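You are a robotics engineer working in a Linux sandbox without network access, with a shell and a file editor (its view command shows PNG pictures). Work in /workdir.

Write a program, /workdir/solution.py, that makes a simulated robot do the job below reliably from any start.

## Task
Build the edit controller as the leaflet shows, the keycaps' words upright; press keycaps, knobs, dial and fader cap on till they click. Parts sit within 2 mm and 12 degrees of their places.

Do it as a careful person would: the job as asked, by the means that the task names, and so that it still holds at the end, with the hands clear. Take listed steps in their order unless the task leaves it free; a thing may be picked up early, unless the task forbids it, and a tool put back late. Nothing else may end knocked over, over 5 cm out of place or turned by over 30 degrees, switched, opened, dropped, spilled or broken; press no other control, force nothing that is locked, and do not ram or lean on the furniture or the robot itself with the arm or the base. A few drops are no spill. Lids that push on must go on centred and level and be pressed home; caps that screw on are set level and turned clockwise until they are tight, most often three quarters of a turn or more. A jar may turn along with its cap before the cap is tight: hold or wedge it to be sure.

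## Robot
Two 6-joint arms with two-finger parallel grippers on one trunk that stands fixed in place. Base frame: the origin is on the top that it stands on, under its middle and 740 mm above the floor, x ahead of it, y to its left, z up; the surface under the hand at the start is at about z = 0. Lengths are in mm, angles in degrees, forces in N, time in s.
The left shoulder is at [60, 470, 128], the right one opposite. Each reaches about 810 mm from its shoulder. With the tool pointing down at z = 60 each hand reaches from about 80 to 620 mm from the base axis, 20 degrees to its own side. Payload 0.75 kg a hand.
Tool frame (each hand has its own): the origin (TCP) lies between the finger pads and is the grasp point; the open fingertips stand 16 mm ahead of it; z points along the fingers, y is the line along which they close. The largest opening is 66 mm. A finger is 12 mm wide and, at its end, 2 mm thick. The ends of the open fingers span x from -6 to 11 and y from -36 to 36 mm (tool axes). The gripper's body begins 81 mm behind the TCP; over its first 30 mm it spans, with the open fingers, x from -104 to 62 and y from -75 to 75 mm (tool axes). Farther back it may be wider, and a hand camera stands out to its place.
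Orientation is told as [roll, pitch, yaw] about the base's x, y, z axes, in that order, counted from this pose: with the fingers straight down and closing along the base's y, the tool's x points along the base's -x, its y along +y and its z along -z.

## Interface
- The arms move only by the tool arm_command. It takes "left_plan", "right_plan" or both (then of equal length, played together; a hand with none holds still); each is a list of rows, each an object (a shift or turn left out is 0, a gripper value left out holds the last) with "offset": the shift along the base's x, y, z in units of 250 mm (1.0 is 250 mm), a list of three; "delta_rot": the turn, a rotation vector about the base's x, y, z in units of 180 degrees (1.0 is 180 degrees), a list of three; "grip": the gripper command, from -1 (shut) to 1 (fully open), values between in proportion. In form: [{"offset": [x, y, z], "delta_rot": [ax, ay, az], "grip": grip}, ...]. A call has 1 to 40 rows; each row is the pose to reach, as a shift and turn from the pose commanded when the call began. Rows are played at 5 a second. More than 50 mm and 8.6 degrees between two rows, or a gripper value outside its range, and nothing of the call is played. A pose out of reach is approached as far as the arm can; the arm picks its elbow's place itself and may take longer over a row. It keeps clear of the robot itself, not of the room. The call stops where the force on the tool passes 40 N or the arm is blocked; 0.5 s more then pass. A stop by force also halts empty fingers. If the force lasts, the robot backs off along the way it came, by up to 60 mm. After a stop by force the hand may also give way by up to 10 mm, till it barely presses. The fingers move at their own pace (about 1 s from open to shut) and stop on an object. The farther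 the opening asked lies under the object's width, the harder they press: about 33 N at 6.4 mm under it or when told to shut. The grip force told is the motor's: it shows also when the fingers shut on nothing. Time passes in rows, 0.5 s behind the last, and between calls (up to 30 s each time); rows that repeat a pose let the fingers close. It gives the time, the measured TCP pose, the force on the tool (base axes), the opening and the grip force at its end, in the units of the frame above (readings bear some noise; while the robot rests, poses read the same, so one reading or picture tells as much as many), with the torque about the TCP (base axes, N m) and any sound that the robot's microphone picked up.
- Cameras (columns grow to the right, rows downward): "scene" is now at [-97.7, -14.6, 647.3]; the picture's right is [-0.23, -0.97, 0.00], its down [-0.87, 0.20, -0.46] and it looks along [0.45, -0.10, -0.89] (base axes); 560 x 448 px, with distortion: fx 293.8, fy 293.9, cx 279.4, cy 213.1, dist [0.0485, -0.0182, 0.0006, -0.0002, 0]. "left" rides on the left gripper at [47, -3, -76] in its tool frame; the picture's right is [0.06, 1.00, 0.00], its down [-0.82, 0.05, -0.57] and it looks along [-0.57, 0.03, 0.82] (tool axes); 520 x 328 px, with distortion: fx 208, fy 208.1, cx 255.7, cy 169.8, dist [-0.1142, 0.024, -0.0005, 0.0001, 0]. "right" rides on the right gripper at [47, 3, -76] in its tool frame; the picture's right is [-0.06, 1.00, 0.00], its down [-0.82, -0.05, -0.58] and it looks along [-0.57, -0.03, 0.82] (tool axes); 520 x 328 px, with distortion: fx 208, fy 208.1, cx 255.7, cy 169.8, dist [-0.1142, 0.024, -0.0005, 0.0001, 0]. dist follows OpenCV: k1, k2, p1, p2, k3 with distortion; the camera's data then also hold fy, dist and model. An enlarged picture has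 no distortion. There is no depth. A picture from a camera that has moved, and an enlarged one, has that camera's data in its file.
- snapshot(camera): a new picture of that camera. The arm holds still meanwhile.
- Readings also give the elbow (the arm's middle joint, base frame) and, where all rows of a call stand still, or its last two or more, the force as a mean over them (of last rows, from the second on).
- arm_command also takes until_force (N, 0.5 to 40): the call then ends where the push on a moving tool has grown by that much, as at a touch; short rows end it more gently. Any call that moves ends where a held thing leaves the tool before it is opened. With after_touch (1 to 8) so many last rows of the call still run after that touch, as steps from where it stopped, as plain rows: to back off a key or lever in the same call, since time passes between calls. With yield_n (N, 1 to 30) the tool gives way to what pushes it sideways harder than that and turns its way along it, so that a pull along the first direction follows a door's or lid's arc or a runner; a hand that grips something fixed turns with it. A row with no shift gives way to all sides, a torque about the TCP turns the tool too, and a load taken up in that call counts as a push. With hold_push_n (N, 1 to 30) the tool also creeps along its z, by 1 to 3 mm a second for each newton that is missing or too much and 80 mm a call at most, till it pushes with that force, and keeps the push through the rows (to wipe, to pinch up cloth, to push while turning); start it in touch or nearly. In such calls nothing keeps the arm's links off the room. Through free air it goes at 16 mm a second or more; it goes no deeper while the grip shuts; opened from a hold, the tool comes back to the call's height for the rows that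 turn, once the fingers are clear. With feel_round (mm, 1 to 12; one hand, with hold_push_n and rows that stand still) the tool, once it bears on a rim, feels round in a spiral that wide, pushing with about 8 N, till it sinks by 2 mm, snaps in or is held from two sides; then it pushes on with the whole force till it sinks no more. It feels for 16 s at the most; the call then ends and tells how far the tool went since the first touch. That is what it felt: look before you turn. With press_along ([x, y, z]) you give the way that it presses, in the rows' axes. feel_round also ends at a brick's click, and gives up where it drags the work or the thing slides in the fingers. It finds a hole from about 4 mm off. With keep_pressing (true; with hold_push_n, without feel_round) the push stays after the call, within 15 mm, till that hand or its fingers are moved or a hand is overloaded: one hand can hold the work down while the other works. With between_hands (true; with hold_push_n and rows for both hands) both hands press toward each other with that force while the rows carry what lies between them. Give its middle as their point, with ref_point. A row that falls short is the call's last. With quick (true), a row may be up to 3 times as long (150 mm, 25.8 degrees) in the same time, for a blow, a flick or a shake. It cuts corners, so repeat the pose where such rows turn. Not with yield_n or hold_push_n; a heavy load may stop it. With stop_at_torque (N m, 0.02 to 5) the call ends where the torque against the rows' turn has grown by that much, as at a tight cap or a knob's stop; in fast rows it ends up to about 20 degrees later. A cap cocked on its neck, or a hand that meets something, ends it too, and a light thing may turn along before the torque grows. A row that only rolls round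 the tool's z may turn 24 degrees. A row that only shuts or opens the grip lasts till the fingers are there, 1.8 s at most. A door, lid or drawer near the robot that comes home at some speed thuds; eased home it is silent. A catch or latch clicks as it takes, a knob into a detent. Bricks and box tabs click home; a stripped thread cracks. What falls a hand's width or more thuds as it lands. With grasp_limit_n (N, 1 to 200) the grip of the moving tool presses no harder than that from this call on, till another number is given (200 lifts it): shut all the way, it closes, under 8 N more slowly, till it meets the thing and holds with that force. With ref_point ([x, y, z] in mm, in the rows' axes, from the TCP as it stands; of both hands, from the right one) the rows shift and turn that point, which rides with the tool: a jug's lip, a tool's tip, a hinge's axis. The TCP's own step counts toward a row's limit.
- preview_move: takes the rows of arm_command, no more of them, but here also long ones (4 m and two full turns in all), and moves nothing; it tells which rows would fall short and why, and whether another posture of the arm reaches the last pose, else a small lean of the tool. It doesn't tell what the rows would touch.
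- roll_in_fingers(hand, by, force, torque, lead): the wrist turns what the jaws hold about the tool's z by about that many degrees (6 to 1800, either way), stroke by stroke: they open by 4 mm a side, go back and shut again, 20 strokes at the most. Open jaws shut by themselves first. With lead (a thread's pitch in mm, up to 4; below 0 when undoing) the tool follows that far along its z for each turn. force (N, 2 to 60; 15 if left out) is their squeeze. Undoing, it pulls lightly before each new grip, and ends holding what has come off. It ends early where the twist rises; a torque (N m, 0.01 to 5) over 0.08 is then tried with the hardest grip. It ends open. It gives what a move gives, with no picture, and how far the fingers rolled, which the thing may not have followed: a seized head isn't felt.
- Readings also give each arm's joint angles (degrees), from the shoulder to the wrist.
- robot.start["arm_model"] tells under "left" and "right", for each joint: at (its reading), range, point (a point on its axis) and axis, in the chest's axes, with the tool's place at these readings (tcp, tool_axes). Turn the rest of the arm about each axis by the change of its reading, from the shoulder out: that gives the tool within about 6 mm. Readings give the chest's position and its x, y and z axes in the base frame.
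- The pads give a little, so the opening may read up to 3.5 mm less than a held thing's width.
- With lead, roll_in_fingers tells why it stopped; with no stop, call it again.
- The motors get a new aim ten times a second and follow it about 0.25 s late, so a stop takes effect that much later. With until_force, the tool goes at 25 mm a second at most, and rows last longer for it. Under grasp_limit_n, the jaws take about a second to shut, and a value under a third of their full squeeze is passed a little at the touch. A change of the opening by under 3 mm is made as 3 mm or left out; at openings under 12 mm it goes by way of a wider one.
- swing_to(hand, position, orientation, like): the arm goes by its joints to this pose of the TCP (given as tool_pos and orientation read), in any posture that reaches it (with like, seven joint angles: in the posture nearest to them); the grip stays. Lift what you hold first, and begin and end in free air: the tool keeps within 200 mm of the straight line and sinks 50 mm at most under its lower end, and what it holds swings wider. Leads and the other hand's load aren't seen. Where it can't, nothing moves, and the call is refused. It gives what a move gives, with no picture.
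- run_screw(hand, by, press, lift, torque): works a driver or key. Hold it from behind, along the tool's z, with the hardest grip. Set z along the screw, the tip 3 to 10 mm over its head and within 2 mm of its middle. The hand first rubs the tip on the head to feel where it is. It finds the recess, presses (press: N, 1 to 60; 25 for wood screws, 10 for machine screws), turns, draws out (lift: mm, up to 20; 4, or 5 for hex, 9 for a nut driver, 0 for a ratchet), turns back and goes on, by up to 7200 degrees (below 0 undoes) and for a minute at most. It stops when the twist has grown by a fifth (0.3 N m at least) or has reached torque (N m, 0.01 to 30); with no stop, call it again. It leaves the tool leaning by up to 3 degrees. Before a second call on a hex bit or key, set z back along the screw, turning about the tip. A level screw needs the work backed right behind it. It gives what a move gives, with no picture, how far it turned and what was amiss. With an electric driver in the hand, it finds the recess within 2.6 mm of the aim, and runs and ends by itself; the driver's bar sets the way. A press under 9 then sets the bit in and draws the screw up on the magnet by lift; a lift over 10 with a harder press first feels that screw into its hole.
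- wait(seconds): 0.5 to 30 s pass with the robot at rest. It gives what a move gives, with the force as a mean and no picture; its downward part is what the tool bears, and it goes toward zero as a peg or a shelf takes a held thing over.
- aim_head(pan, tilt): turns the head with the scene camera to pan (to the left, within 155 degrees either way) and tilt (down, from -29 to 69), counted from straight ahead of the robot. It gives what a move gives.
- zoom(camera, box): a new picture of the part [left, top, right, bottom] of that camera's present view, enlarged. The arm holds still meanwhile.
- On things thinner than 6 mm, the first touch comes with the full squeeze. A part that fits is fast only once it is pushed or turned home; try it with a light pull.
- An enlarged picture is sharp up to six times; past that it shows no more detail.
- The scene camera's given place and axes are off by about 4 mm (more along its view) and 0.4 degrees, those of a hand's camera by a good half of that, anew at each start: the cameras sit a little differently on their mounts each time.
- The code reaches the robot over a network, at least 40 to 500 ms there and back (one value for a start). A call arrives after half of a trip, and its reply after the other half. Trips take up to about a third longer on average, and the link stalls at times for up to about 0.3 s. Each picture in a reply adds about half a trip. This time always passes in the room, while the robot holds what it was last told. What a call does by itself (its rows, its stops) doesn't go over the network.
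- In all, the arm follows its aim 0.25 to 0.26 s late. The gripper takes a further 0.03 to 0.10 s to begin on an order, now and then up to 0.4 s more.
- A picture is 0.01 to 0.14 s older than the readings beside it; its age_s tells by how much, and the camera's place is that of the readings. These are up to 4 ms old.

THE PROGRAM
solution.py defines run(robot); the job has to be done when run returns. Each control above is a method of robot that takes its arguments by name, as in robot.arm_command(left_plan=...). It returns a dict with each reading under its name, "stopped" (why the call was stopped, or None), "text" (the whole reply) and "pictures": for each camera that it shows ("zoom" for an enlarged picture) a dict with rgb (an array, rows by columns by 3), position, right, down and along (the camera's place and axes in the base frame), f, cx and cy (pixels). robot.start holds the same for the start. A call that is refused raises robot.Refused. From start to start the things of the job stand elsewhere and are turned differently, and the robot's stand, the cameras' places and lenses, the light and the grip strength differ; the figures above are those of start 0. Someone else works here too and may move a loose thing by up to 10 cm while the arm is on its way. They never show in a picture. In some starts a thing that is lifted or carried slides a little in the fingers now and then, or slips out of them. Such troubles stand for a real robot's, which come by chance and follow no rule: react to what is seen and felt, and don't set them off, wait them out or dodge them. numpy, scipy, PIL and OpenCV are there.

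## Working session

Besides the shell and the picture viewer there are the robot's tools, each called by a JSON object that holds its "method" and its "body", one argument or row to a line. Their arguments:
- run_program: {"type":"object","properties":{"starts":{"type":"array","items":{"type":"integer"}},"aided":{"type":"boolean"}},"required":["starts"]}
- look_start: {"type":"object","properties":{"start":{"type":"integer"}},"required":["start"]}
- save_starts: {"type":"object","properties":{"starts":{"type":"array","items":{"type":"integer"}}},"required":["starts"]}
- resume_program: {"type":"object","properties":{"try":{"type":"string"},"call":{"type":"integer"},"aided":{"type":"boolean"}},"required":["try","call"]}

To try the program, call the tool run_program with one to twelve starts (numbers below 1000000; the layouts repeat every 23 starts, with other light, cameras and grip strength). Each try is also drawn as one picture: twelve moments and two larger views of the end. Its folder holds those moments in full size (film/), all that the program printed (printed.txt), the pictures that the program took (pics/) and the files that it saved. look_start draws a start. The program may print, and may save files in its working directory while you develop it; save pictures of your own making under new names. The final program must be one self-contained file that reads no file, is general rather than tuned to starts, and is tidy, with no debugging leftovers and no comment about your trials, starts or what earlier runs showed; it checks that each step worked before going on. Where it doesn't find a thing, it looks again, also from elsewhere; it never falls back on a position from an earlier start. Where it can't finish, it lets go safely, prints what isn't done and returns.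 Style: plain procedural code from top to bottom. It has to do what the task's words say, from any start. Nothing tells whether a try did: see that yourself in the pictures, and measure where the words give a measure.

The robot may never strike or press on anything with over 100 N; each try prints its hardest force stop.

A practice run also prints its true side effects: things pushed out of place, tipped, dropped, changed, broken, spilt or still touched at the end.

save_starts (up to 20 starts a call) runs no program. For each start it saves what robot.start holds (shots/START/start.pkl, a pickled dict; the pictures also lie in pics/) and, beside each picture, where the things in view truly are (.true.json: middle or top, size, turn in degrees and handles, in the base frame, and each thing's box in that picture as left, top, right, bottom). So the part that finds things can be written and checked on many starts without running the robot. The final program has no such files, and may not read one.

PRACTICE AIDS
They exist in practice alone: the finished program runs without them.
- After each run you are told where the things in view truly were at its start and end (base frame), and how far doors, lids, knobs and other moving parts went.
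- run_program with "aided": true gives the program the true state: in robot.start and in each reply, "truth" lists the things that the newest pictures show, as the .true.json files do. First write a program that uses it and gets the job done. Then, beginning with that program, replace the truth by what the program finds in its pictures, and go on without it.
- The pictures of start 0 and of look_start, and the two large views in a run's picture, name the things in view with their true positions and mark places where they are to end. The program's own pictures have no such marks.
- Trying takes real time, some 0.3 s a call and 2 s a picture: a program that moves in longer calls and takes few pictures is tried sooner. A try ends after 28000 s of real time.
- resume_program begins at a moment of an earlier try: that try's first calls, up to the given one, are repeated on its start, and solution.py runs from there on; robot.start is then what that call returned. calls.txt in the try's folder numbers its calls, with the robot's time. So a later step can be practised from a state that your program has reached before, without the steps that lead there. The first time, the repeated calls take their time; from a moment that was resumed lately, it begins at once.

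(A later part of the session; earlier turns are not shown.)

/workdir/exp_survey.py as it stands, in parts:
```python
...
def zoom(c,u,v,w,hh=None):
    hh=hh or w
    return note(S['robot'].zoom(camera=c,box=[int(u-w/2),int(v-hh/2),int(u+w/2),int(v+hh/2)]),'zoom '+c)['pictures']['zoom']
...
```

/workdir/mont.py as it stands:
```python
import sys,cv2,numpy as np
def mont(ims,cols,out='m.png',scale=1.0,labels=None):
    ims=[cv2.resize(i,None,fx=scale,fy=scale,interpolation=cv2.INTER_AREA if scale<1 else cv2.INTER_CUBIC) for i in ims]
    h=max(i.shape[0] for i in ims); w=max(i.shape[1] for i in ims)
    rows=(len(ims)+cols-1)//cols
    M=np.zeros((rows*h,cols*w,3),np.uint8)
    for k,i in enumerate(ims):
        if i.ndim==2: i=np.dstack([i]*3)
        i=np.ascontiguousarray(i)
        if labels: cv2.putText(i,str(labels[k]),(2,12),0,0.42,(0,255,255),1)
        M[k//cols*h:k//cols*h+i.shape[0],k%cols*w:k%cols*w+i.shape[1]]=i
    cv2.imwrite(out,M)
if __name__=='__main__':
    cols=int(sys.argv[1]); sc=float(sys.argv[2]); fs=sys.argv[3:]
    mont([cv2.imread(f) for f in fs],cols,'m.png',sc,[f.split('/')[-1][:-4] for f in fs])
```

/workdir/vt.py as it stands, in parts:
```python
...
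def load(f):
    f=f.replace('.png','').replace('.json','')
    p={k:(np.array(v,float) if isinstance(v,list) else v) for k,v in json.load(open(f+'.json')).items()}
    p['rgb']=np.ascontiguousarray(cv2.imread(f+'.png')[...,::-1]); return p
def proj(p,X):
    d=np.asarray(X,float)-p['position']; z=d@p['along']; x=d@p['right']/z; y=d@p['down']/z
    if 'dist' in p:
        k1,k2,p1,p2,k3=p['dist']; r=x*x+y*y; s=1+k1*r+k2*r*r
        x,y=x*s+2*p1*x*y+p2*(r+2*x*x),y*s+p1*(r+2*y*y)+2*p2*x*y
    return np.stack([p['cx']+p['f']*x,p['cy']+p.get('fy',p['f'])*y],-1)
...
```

View /workdir/m.png

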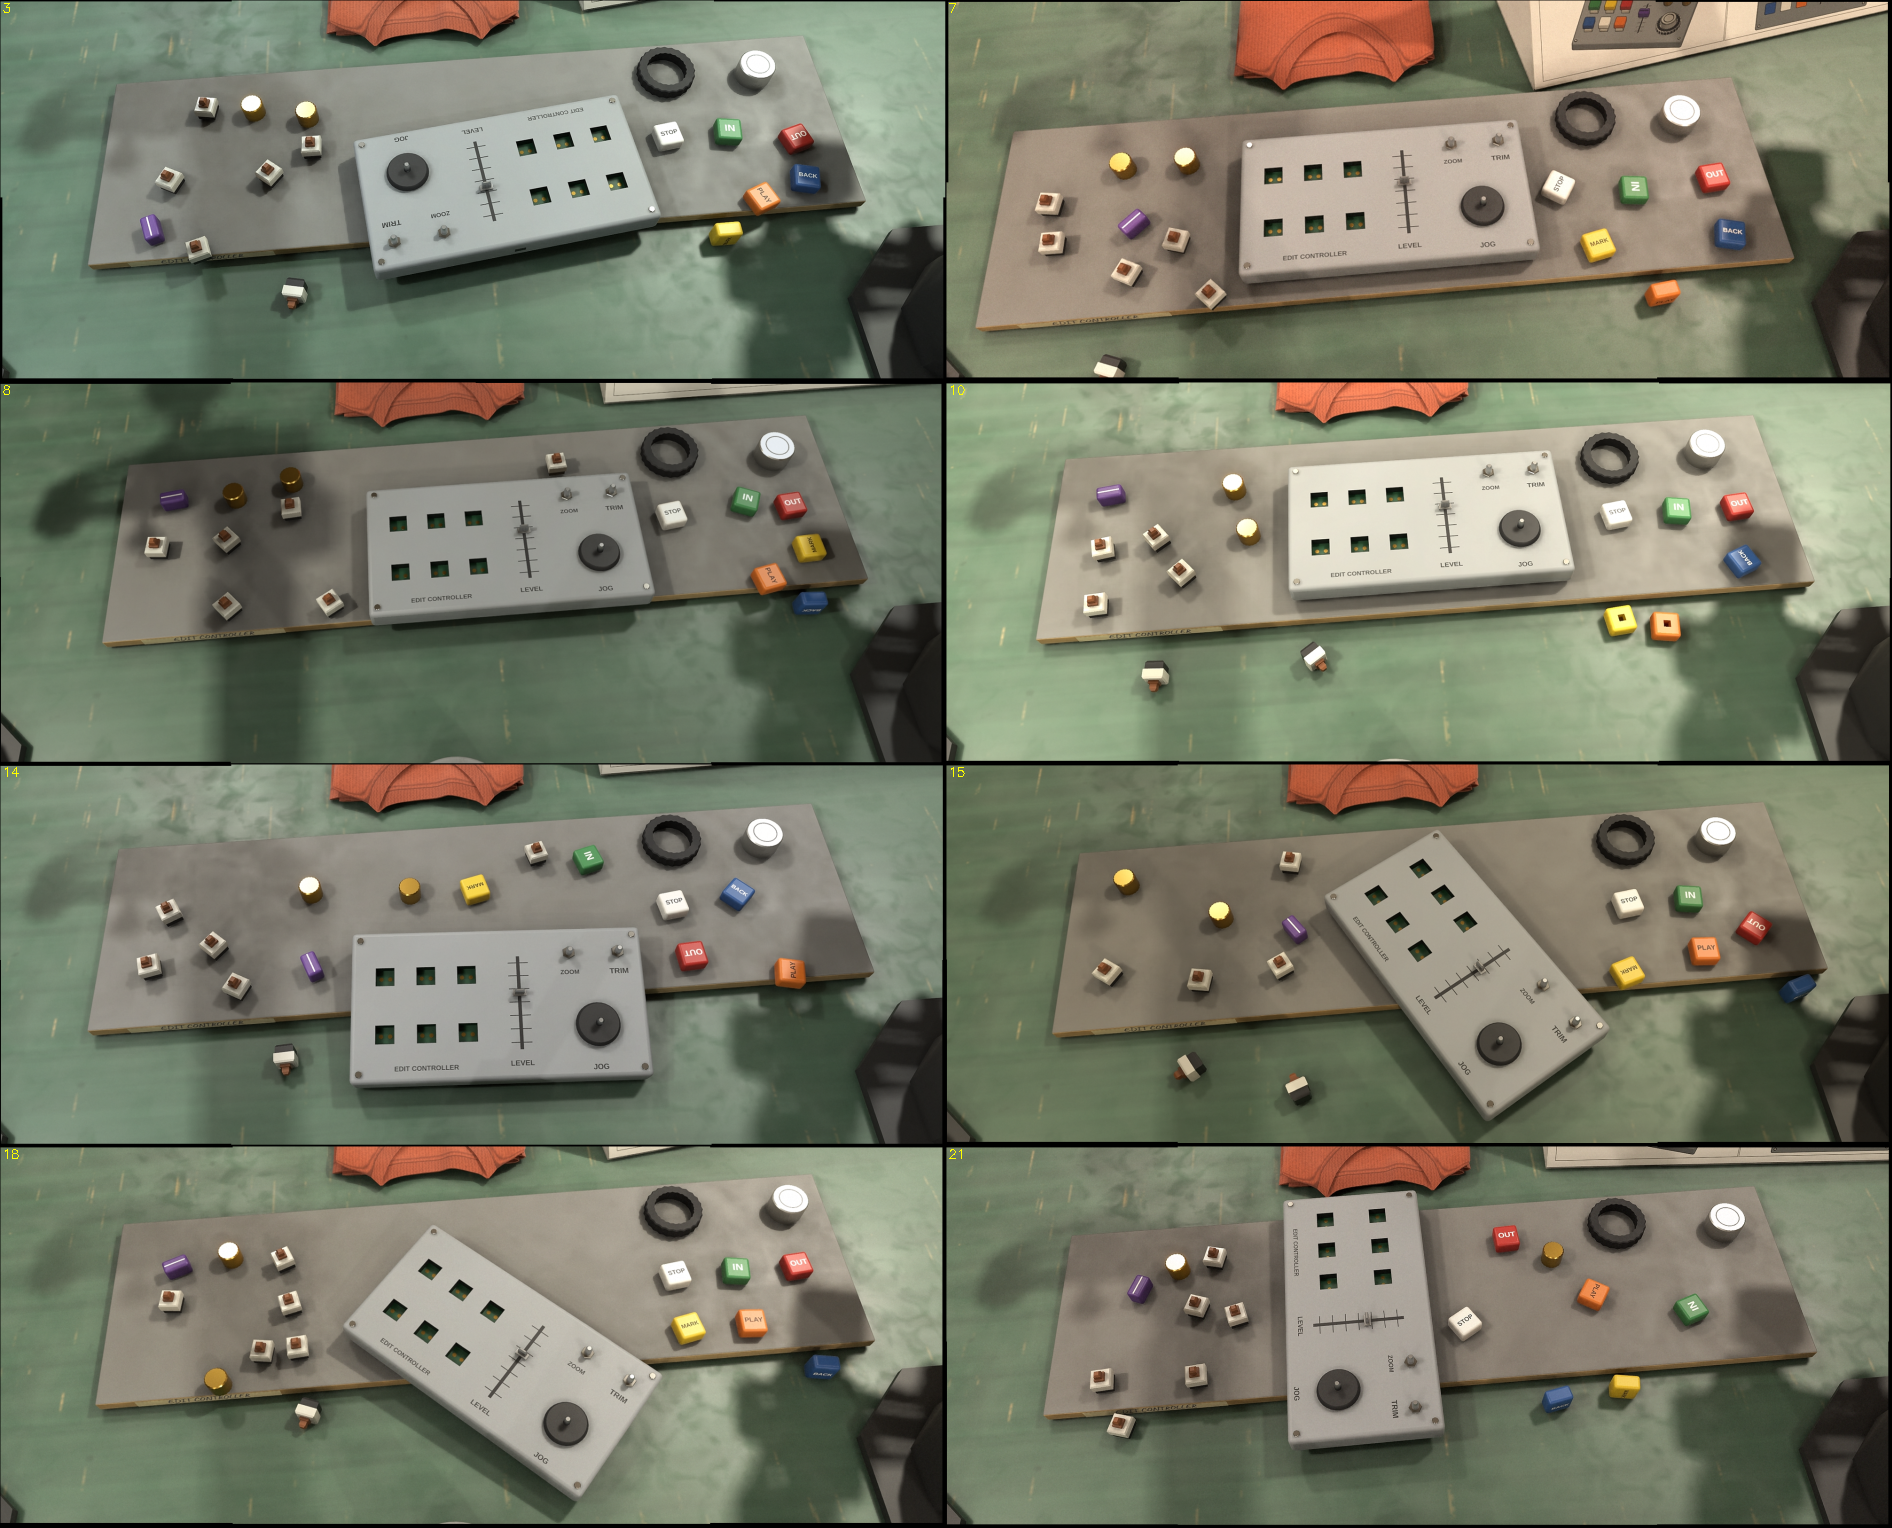

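```bash
mkdir -p /workdir/src; cd /workdir; cat > src/a_head.py <<'E'
"""Builds the edit controller: switches, keycaps, fader cap, knobs, shuttle ring and jog dial, in the leaflet's order.

Lengths are in mm and angles in degrees. A pose is a 4 x 4 matrix. A part's frame has its origin in the middle of its
underside and z up; the case's frame has its origin in the middle of its top, x to the right and y to the back.
"""
import itertools
import re

import cv2
import numpy as np
from scipy.optimize import least_squares
from scipy.spatial import ConvexHull
from scipy.spatial.transform import Rotation

cv2.setNumThreads(1)
norm = np.linalg.norm
inv = np.linalg.inv
UP = np.array([0.0, 0.0, 1.0])


# ---------------------------------------------------------------- poses

def rx(angle):
    c, s = np.cos(np.radians(angle)), np.sin(np.radians(angle))
    return np.array([[1, 0, 0], [0, c, -s], [0, s, c]])


def ry(angle):
    c, s = np.cos(np.radians(angle)), np.sin(np.radians(angle))
    return np.array([[c, 0, s], [0, 1, 0], [-s, 0, c]])


def rz(angle):
    c, s = np.cos(np.radians(angle)), np.sin(np.radians(angle))
    return np.array([[c, -s, 0], [s, c, 0], [0, 0, 1]])


def turn(vector):
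    return cv2.Rodrigues(np.radians(np.asarray(vector, float)))[0]


def turn_vector(matrix):
    return Rotation.from_matrix(matrix[:3, :3]).as_rotvec(degrees=True)


def frame(rotation=None, position=(0, 0, 0)):
    pose = np.eye(4)
    if rotation is not None:
        pose[:3, :3] = rotation
    pose[:3, 3] = position
    return pose


def shift(x, y, z):
    return frame(None, (x, y, z))


def moved(pose, vector):
    return shift(*vector) @ pose


def apply(pose, points):
    return np.asarray(points, float) @ pose[:3, :3].T + pose[:3, 3]


def twist(change):
    """The pose for a small shift (first three numbers) and turn (last three)."""
    return frame(turn(change[3:]), change[:3])


def untwist(pose):
    return np.r_[pose[:3, 3], turn_vector(pose)]


def unit(vector):
    return np.asarray(vector, float) / max(norm(vector), 1e-9)


def angle_between(a, b):
    return np.degrees(np.arccos(np.clip(unit(a) @ unit(b), -1, 1)))


def turn_onto(a, b):
    """The smallest rotation that takes direction a to direction b."""
    axis = np.cross(a, b)
    if norm(axis) < 1e-6:
        axis = np.cross(a, [0.3, 0.5, 0.8])
    return turn(unit(axis) * angle_between(a, b))


E
cat > src/b_shapes.py <<'E'
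# ---------------------------------------------------------------- shapes
# A shape is a list of convex pieces, each of one material. A flat piece is a mark that shows from one side only.

def piece(material, points):
    points = np.array(points, float)
    planes = np.unique(ConvexHull(points).equations.round(5), axis=0)
    middle = (points.min(0) + points.max(0)) / 2
    return dict(material=material, points=points, planes=planes, middle=middle, radius=norm(points - middle, axis=1).max())


def mark(material, points, side=1):
    return dict(material=material, points=np.array(points, float), side=side)


def oblong(width, depth, z, x=0.0, y=0.0):
    return [(x + i * width / 2, y + j * depth / 2, z) for i, j in ((1, 1), (-1, 1), (-1, -1), (1, -1))]


def circle(diameter, z, x=0.0, y=0.0, corners=32):
    angles = np.arange(corners) * 2 * np.pi / corners
    return [(x + diameter / 2 * np.cos(a), y + diameter / 2 * np.sin(a), z) for a in angles]


def square_piece(material, *levels):
    return piece(material, [p for width, z in levels for p in oblong(width, width, z)])


def round_piece(material, *levels, x=0.0, y=0.0):
    return piece(material, [p for diameter, z in levels for p in circle(diameter, z, x, y)])


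def rounded_block(material, width, depth, height, corner, top):
    """A block with rounded upright edges and a rounded top edge."""
    points = []
    for inset, z in [(0, 0)] + [(top - top * np.cos(a), height - top + top * np.sin(a)) for a in np.radians([0, 30, 60, 90])]:
        radius = max(corner - inset, 0.2)
        for i, j, a in itertools.product((1, -1), (1, -1), np.radians([0, 30, 60, 90])):
            points.append((i * (width / 2 - inset - radius + radius * np.cos(a)),
                           j * (depth / 2 - inset - radius + radius * np.sin(a)), z))
    return piece(material, points)


E
cat > src/c_fit.py <<'E'
# ---------------------------------------------------------------- fitting shapes to pictures

def as_view(picture, camera=None, white=(1, 1, 1)):
    """A picture without distortion, with its colours balanced and its camera's pose."""
    if camera is None:
        camera = frame(np.array([picture["right"], picture["down"], picture["along"]]).T, picture["position"])
        camera[:3, :3] = Rotation.from_matrix(camera[:3, :3]).as_matrix()
    rgb = cv2.GaussianBlur(np.asarray(picture["rgb"], np.float32), (0, 0), 0.7) / np.float32(white)
    return dict(rgb=rgb, camera=camera, f=picture["f"], centre=np.array([picture["cx"], picture["cy"]]) - 0.5)


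def project(view, points):
    local = (np.asarray(points, float) - view["camera"][:3, 3]) @ view["camera"][:3, :3]
    return view["centre"] + view["f"] * local[..., :2] / np.maximum(local[..., 2:], 5)


def ray(view, pixels):
    flat = (np.asarray(pixels, float) - view["centre"]) / view["f"]
    return np.concatenate([flat, np.ones_like(flat[..., :1])], -1) @ view["camera"][:3, :3].T


def on_level(view, pixels, z):
    """Where the rays through these pixels meet the level plane at height z."""
    rays, eye = ray(view, pixels), view["camera"][:3, 3]
    return eye + rays * (z - eye[2]) / rays[..., 2:]


def inside(view, pixels, margin=3):
    rows, columns = view["rgb"].shape[:2]
    return ((pixels >= margin) & (pixels < (columns - margin, rows - margin))).all(-1)


def sample(image, pixels):
    pixels = np.asarray(pixels, np.float32)
    return cv2.remap(image, pixels[..., 0], pixels[..., 1], cv2.INTER_LINEAR, borderMode=cv2.BORDER_REPLICATE)


def ramp(value, low, high):
    return np.clip((value - low) / (high - low), 0, 1)


def likeness(rgb, material):
    """How much each colour looks like the material, from 0 to 1."""
    hsv = cv2.cvtColor(np.ascontiguousarray(rgb, np.float32).reshape(1, -1, 3), cv2.COLOR_RGB2HSV).reshape(rgb.shape)
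    first, last, palest = HUES[material]
    off = np.abs((hsv[..., 0] - (first + last) / 2 + 180) % 360 - 180) - (last - first) / 2
    vivid = hsv[..., 1] * hsv[..., 2] / (hsv[..., 2] + 12)
    return ramp(off, 5, 0) * ramp(vivid, palest - 0.08, palest + 0.08) * ramp(hsv[..., 2], 25, 45)


def covered(points, eye, pieces, margin=-0.05):
    """Which points lie behind one of the pieces, seen from the eye."""
    hit = np.zeros(len(points), bool)
    rays = points - eye
    length = norm(rays, axis=1)
    for one in pieces:
        if "planes" not in one:
            continue
        aim = one["middle"] - eye
        near = np.flatnonzero(aim @ aim - (rays @ aim / length) ** 2 < (one["radius"] + abs(margin)) ** 2)
        if len(near):
            clear = one["planes"][:, :3] @ eye + one["planes"][:, 3] - margin
            rate = rays[near] @ one["planes"][:, :3].T
            cross = -clear / np.where(np.abs(rate) < 1e-9, 1e-9, rate)
            enter = np.where(rate < 0, cross, 0).max(1)
            hit[near] |= enter < np.where(rate >= 0, cross, 1).min(1).clip(max=1)
    return hit


def outline(view, shape, pose, blockers=(), spacing=4.0):
    """Points along the shape's visible contours: their places on the shape, outward normals in the picture, materials."""
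    eye = apply(inv(pose), view["camera"][:3, 3])
    places, normals, materials = [np.zeros((0, 3))], [np.zeros((0, 2))], []
    for one in shape:
        if one["material"] is None or ("side" in one and one["side"] * unit(eye - one["points"][0])[2] < 0.25):
            continue
        world = apply(pose, one["points"])
        if ((world - view["camera"][:3, 3]) @ view["camera"][:3, 2]).min() < 25:
            continue
        pixels = project(view, world)
        order = cv2.convexHull(pixels.astype(np.float32), returnPoints=False).ravel()
        following = np.roll(order, -1)
        sides = pixels[following] - pixels[order]
        lengths = norm(sides, axis=1) + 1e-9
        ends = np.cumsum(lengths)
        count = max(int(ends[-1] / spacing), 6)
        along = (np.arange(count) + 0.5) * ends[-1] / count
        k = np.searchsorted(ends, along)
        share = 1 - (ends[k] - along) / lengths[k]
        points = one["points"][order[k]] * (1 - share[:, None]) + one["points"][following[k]] * share[:, None]
        keep = ~covered(points, eye, [other for other in shape if other is not one])
        if len(one["points"]) <= 12:
            keep &= np.minimum(share, 1 - share) * lengths[k] > 1.5
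        places.append(points[keep])
        normals.append((sides[k, ::-1] * (1, -1) / lengths[k, None])[keep])
        materials += [one["material"]] * keep.sum()
    places, normals, materials = np.vstack(places), np.vstack(normals), np.array(materials, str)
    world = apply(pose, places)
    keep = inside(view, project(view, world))
    for other, other_pose in blockers:
        back = inv(other_pose)
        keep &= ~covered(apply(back, world), apply(back, view["camera"][:3, 3]), other, 1.0)
    return places[keep], normals[keep], materials[keep]


def edge_strength(inner, outer, material):
    """How well the step between two colours suits the border of the material, from 0 to 1."""
    level = (inner + outer).mean(-1) / 2 + 25
    step = norm(inner - outer, axis=-1) / level
    strength = step / (step + 0.15)
    if material in HUES:
        return strength
    brighter = (inner - outer).sum(-1) > 0
    if material == "dark":
        return strength * ~brighter
    return strength * np.where(brighter, 1, 0.6) if material == "light" else strength


def edge_profiles(view, pixels, normals, materials, reach):
    """Along each normal: the strength of the edges that are there, and their exact offsets in pixels."""
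    offsets = np.arange(-reach - 3, reach + 4)
    lines = pixels[:, None] + offsets[:, None] * normals[:, None]
    across = normals[:, None, ::-1] * (1, -1)
    colours = sum(sample(view["rgb"], lines + k * across) for k in (-1.2, 0, 1.2)) / 3
    slope = norm(colours[:, 4:-2] - colours[:, 2:-4], axis=-1)
    before = norm(colours[:, 3:-3] - colours[:, 1:-5], axis=-1)
    after = norm(colours[:, 5:-1] - colours[:, 3:-3], axis=-1)
    exact = offsets[3:-3] + np.clip((after - before) / (2 * np.maximum(2 * slope - before - after, 1e-3)), -0.6, 0.6)
    strength = np.zeros_like(slope)
    for material in set(materials):
        rows = materials == material
        strength[rows] = edge_strength(colours[rows, 2:-4], colours[rows, 4:-2], material)
        if material in HUES:
            like = likeness(colours[rows], material)
            strength[rows] *= 0.2 + 0.8 * np.clip(like[:, :-6] - like[:, 6:], 0, 1)
    return strength * (slope >= before) * (slope > after), exact


def pixel_motion(view, pose, places, normals):
    """How far each contour point moves along its normal for a twist of the pose."""
    local = apply(inv(view["camera"]) @ pose, places)
    rate = np.c_[normals, -(normals * local[:, :2]).sum(1) / local[:, 2]] * view["f"] / local[:, 2:]
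    rate = rate @ view["camera"][:3, :3].T @ pose[:3, :3]
    return np.c_[rate, np.radians(np.cross(places, rate))]


def best_shift(view, pixels, normals, materials, reach, stride=1):
    """The shift in the picture that lays the contour points best on edges, and the mean edge strength there."""
    steps = np.arange(-reach, reach + 1, stride)
    grid = np.stack(np.meshgrid(steps, steps), -1).reshape(-1, 2)
    total = np.zeros(len(grid))
    for material in set(materials):
        rows = materials == material
        spots, half = pixels[rows, None] + grid, normals[rows, None] * max(1.2, stride)
        inner, outer = sample(view["rgb"], spots - half), sample(view["rgb"], spots + half)
        strength = edge_strength(inner, outer, material)
        if material in HUES:
            strength *= 0.2 + 0.8 * np.clip(likeness(inner, material) - likeness(outer, material), 0, 1)
        total += strength.sum(0)
    total *= 1 - 0.05 * norm(grid, axis=1) ** 2 / reach ** 2
    return grid[total.argmax()], total.max() / len(pixels)


def fit(view, shape, guess, doubt, blockers=(), search=0.0, widths=(4, 2.5, 1.5, 1, 0.7), spacing=4.0):
    """Refines a pose by the edges in a picture.

    doubt is the guess's covariance for twists, or its six standard deviations; search is how far off it may be in mm.
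    Returns the pose, the share of the contours that was found, and the covariance.
    """
    trust = inv(np.diag(np.square(doubt)) if np.ndim(doubt) == 1 else doubt)
    pose, score, information = guess, 0.0, trust
    for width in ([0] if search else []) + list(widths):
        places, normals, materials = outline(view, shape, pose, blockers, spacing * (1 if width else 1.7))
        if len(places) < 10:
            return guess, 0.0, inv(trust)
        pixels = project(view, apply(pose, places))
        motion = pixel_motion(view, pose, places, normals)
        so_far = untwist(inv(guess) @ pose)
        if not width:
            distance = norm(apply(pose, places).mean(0) - view["camera"][:3, 3])
            reach = max(int(search * view["f"] / distance), 2)
            stride = reach // 14 + 1
            offset = best_shift(view, pixels, normals, materials, reach, stride)[0]
            if stride > 2:
                offset = offset + best_shift(view, pixels + offset, normals, materials, stride)[0]
            sideways = apply(pose, places).mean(0) - view["camera"][:3, 3]
            pose = moved(pose, view["camera"][:3, :2] @ offset * (sideways @ view["camera"][:3, 2]) / view["f"])
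            continue
        strength, exact = edge_profiles(view, pixels, normals, materials, int(2.5 * width + 2))
        change = np.zeros(6)
        for _ in range(4):
            miss = exact - (motion @ change)[:, None]
            votes = strength ** 2 * np.exp(-0.5 * (miss / width) ** 2)
            chosen = np.arange(len(votes)), votes.argmax(1)
            weight = votes[chosen] / (votes.sum(1) + 0.08) / (0.3 + 0.5 * width ** 2)
            information = trust + motion.T @ (motion * weight[:, None])
            change = np.linalg.solve(information, motion.T @ (weight * exact[chosen]) - trust @ so_far)
        pose = pose @ twist(change)
        score = float((ramp(strength, 0.1, 0.45) * np.exp(-0.5 * (miss / max(width, 1)) ** 2)).max(1).mean())
    return pose, score, inv(information)


E
cat > src/b_z_parts.py <<'E'
# Hue range and least saturation of the coloured materials.
HUES = dict(red=(-14, 8, 0.45), orange=(17, 33, 0.52), yellow=(44, 60, 0.5), green=(112, 150, 0.4), blue=(205, 228, 0.36),
            purple=(255, 295, 0.25), brown=(8, 26, 0.42), gold=(32, 50, 0.55))
E
cat > dev.py <<'E'
import glob,json,pickle,sys,time
import numpy as np
np.set_printoptions(precision=2,suppress=True,linewidth=170)
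exec(compile(''.join(open(f).read() for f in sorted(glob.glob('/workdir/src/*.py'))),'all','exec'))
from vt import load,stitch
from mont import mont
def undist(p):
    if 'dist' not in p: return p
    K=np.array([[p['f'],0,p['cx']-.5],[0,p['fy'],p['cy']-.5],[0,0,1]]); k=1.3; h,w=p['rgb'].shape[:2]
    K2=np.array([[p['f']*k,0,w*k/2-.5],[0,p['f']*k,h*k/2-.5],[0,0,1]])
    m=cv2.initUndistortRectifyMap(K,p['dist'],None,K2,(int(w*k),int(h*k)),cv2.CV_32FC1)
    q={a:b for a,b in p.items() if a not in('dist','fy')}; q.update(rgb=cv2.remap(p['rgb'],*m,cv2.INTER_CUBIC),f=p['f']*k,cx=w*k/2,cy=h*k/2); return q
def overlay(view,items,scale=1,crop=None,blockers=(),spacing=4):
    im=np.clip(view['rgb'],0,255).astype(np.uint8)[...,::-1]
    px=[project(view,apply(T,outline(view,sh,T,blockers,spacing)[0])) for sh,T in items]
    o=np.zeros(2,int)
    if crop:
        a=np.vstack(px); c=((a.min(0)+a.max(0))/2 if len(a) else project(view,items[0][1][:3,3])).astype(int); o=np.clip(c-crop//2,0,np.maximum(np.array(im.shape[1::-1])-crop,0)); im=im[o[1]:o[1]+crop,o[0]:o[0]+crop]
    im=cv2.resize(im,None,fx=scale,fy=scale,interpolation=cv2.INTER_CUBIC if scale>=1 else cv2.INTER_AREA)
    for p in px:
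        for u in p: cv2.circle(im,tuple((((u-o+.5)*scale-.5)*16).round().astype(int).tolist()),14,(255,255,0),-1,cv2.LINE_AA,4)
    return im
def truth(s):
    seen={}
    for c in ('scene','left','right'):
        for t in json.load(open(f'/workdir/shots/{s%23}/pics/000_{c}.true.json'))['things']: seen[(t['name'],tuple(t['centre']))]=t
    return list(seen.values())
E
cat > t_dims.py <<'E'
from dev import *
def sw(d): return [square_piece('dark',(d[0]-2*d[1],0),(d[0],d[1]),(d[0],d[2])),square_piece('light',(18,d[2]),(18,d[3]-d[4]),(18-2*d[4],d[3])),square_piece('brown',(d[5],d[3]),(d[5],d[6])),square_piece('brown',(d[7],d[6]),(d[7],d[8]-d[9]),(d[7]-2*d[10],d[8]))]
def kc(c): return lambda d:[rounded_block(c,24,24,d[0],d[1],d[2])]
def fd(d): return [rounded_block('purple',24,d[0],d[1],d[2],d[3]),mark('light',oblong(d[4],d[5],d[1]))]
def kn(d): return [round_piece('gold',(d[0],0),(d[0],17-d[1]),(d[0]-2*d[1],17))]
def dl(d): return [round_piece('any',(36,0),(36,20-d[0]),(36-2*d[0],20)),mark('dark',circle(d[1],20))]
def rg(d): return [round_piece('dark',(d[0],0),(d[0],12-d[1]),(d[0]-2*d[1],12))]
U=lambda x,y,yaw:frame(rz(yaw),(x,y,15))
def L(c,R,h): return frame(R,np.array(c)-R@[0,0,h])
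jobs=[([16,1.5,8,17,1.2,8.5,19.5,6,25.5,2,1.2],[('049',sw,L([150,149,9],rz(a)@ry(90),13)) for a in (56,)]+[('053',sw,L([150,149,9],rz(56)@ry(90),13)),('062',sw,U(250,218,-79)),('071',sw,U(278,152,41))]),
([14,2.5,2.5],[('035',kc('light'),U(273,-235,-82)),('036',kc('yellow'),U(235,-299,94)),('037',kc('red'),U(247,-341,-18)),('042',kc('blue'),L([168,-359,12],rz(166)@ry(90),7))]),
([14,16,2.5,2.5,20,1.6],[('063',fd,U(296,238,-5)),('069',fd,U(296,238,-5))]),
([20.6,1],[('065',kn,U(335,181,0)),('070',kn,U(335,181,0))]),
([1.2,24.5],[('030',dl,U(342,-340,0))]),([57,1],[('029',rg,U(350,-250,0))])]
fs=sorted(glob.glob('data/close0/*zoom.png')); print([f[12:15] for f in fs])
ims=[]
for d,obs in jobs:
    d=np.array(d,float); d0=d.copy(); V=[as_view(load(f'data/close0/{n}_zoom'),white=(1.07,1,.93)) for n,_,_ in obs]; Ts=[]
    for v,(n,mk,T) in zip(V,obs):
        best=None
        for dz in (-8,0,8):
          for yaw in (-15,0,15):
            G=moved(T,v['camera'][:3,2]*dz); c=apply(G,[0,0,10]); G=shift(*c)@frame(rz(yaw))@shift(*-c)@G
            r=fit(v,mk(d),G,[15,15,15,4,4,6],search=28,widths=(12,8,5,3,2,1.5,1),spacing=6)
            if best is None or r[1]>best[1]: best=r
        Ts.append(best[0])
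    for it in range(4):
        data=[]
        for v,(n,mk,T),P in zip(V,obs,Ts):
            pl,no,ma=outline(v,mk(d),P,spacing=3); px=project(v,apply(P,pl)); st,ex=edge_profiles(v,px,no,ma,8)
            vo=st**2*np.exp(-.5*(ex/(4-it*.6))**2); k=vo.argmax(1); i=np.arange(len(k)); ok=vo[i,k]>.02
            data.append((px+no*ex[i,k][:,None])[ok])
        def res(x):
            r=[]
            for j,(v,(n,mk,T),P,e) in enumerate(zip(V,obs,Ts,data)):
                Q=P@twist(x[len(d)+6*j:][:6]); ds=[]
                for one in mk(x[:len(d)]):
                    hull=cv2.convexHull(project(v,apply(Q,one['points'])).astype(np.float32))
                    ds.append([cv2.pointPolygonTest(hull,(float(a),float(b)),True) for a,b in e])
                ds=np.array(ds); r.append(ds[np.abs(ds).argmin(0),np.arange(len(e))]); r.append(x[len(d)+6*j:][3:6]*.3)
            return np.concatenate(r+[(x[:len(d)]-d0)*.7])
        x0=np.r_[d,np.zeros(6*len(Ts))]
        def jac(x):
            r0=res(x); return np.array([(res(x+.02*e)-r0)/.02 for e in np.eye(len(x))]).T
        x=least_squares(res,x0,jac,loss='soft_l1',max_nfev=6).x; Ts=[P@twist(x[len(d)+6*j:][:6]) for j,P in enumerate(Ts)]; d=x[:len(d)]
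    print(d)
    for v,(n,mk,T),P in zip(V,obs,Ts): ims.append(overlay(v,[(mk(d),P)],1.1,320,spacing=7)); print('  ',n,untwist(P@inv(T))[3:],P[:3,3]-T[:3,3])
mont(ims,5)
E
time python3 t_dims.py
```

```text
['006', '010', '011', '012', '013', '018', '019', '020', '024', '029', '030', '031', '035', '036', '037', '042', '043', '049', '053', '058', '062', '063', '065', '069', '070', '071']
[16.45  2.81  8.76 17.7   1.17  8.61 20.56  6.05 26.78  2.    1.16]
   049 [ 3.46 -1.19 -2.08] [ 7.65  3.98 -4.82]
   053 [-9.21  2.36 -0.73] [ -2.95  -2.47 -26.47]
   062 [ 1.53 -2.5  -2.54] [ 2.98  0.49 -2.66]
   071 [ 6.42 -2.25 -2.13] [ 3.23  8.25 -6.07]
[12.91  2.41  2.07]
   035 [ 0.06 -0.69 -2.3 ] [ 3.08  0.31 -1.08]
   036 [ 0.13  1.22 -2.25] [-0.62  1.05  0.93]
   037 [-0.84 -0.69 -2.3 ] [-1.92  0.06  0.11]
   042 [2.1  1.22 3.03] [-1.44 -0.37 -3.21]
[13.66 16.25  0.15  1.61 20.7   1.5 ]
   063 [ 2.34 -3.    8.18] [17.71 -0.36 -6.93]
   069 [10.98 -0.87  8.16] [ 13.02  18.13 -11.91]
[19.09  0.65]
   065 [ 3.09  0.25 -8.35] [-4.41 15.57  4.2 ]
   070 [  2.    -3.25 -10.68] [ 0.49 19.06  8.29]
[ 1.42 23.76]
   030 [  1.63  -1.03 -12.66] [-1.17  2.2  -0.74]
[71.3   1.25]
   029 [ 1.74 -1.37 16.57] [ 29.23  23.79 -26.77]
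real	0m13.744s
user	0m17.980s
sys	0m0.110s
```

View /workdir/m.png

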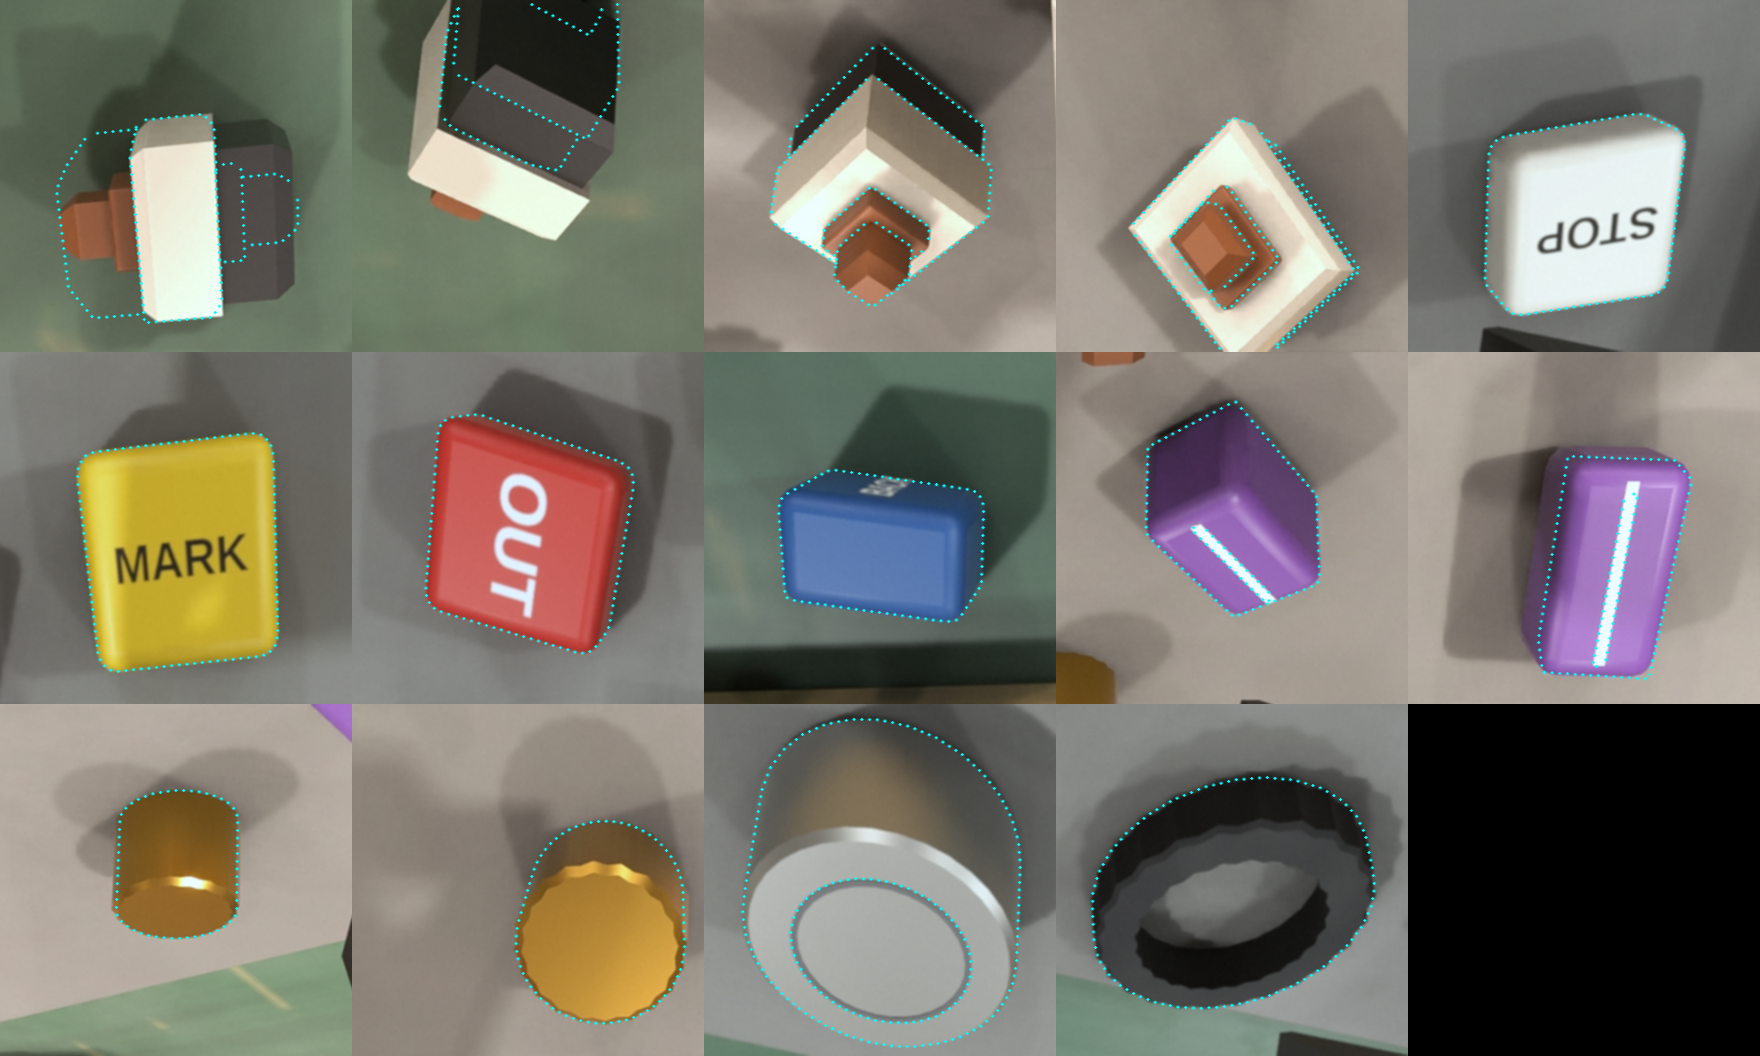

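```bash
cd /workdir; python3 - <<'E'
import re
s=open('src/b_shapes.py').read()
a=s.index('def rounded_block')
s=s[:a]+'''def rounded_block(material, width, depth, height, radius):
    steps = np.radians([0, 30, 60, 90])
    corner = np.unique(np.round([(np.cos(a) * np.cos(b), np.sin(a) * np.cos(b), np.sin(b)) for a in steps for b in steps], 6), axis=0)
    corner = corner * radius + np.array([width, depth, height]) / 2 - radius
    return piece(material, np.vstack([corner * signs for signs in itertools.product((1, -1), repeat=3)]) + (0, 0, height / 2))


'''
open('src/b_shapes.py','w').write(s)
s=open('t_dims.py').read()
s=s.replace("rounded_block(c,24,24,d[0],d[1],d[2])","rounded_block(c,24,24,d[0],d[1])").replace("[14,2.5,2.5]","[14,2.5]").replace("rounded_block('purple',24,d[0],d[1],d[2],d[3]),mark('light',oblong(d[4],d[5],d[1]))","rounded_block('purple',24,d[0],d[1],d[2]),mark('light',oblong(d[3],d[4],d[1]))").replace("[14,16,2.5,2.5,20,1.6]","[14,16,2.5,20,1.6]").replace("(56,)","(236,)").replace("rz(56)","rz(236)").replace("U(296,238,-5)","U(307,239,3)").replace("U(335,181,0)","U(333,194,0)")
s=s.replace("[round_piece('dark',(d[0],0),(d[0],12-d[1]),(d[0]-2*d[1],12))]","[round_piece('dark',(57,0),(57,12-d[1]),(57-2*d[1],12)),mark('any',circle(d[0],12))]").replace("[57,1]","[40,1]")
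open('t_dims.py','w').write(s)
E
python3 t_dims.py | tail -n +2
```

```text
[16.38  1.92  7.99 16.88  1.23  8.67 19.67  6.03 25.65  1.84  1.09]
   049 [ 0.79 -3.7  -2.07] [7.11 3.68 1.39]
   053 [ 0.59 -2.34  0.01] [-4.99  6.21 -3.87]
   062 [ 1.57 -2.39 -2.48] [ 2.64  0.75 -1.43]
   071 [ 6.78 -2.37 -1.99] [ 3.22  8.18 -5.39]
[14.03  2.6 ]
   035 [-0.5  -0.66 -2.41] [ 2.12 -1.04  0.72]
   036 [ 0.19  1.4  -2.25] [-0.67  1.06  0.52]
   037 [-0.18 -0.51 -2.26] [-2.1   0.54  0.54]
   042 [-0.19 -0.65  3.06] [-1.08  0.37  0.58]
[13.25 15.26  2.21 20.53  1.41]
   063 [ 3.28 -0.02 -1.42] [-7.11  4.36  4.26]
   069 [10.95 -5.49 -1.08] [ 0.86 14.14 -3.02]
[18.99  0.75]
   065 [ 3.07  0.74 -8.41] [-3.4   3.17  4.85]
   070 [ 1.74 -3.72  0.54] [2.15 6.08 9.24]
[ 1.42 23.76]
   030 [  1.63  -1.03 -12.66] [-1.17  2.2  -0.74]
[39.89  0.88]
   029 [ 0.91 -0.01 14.3 ] [0.64 2.05 1.34]
```

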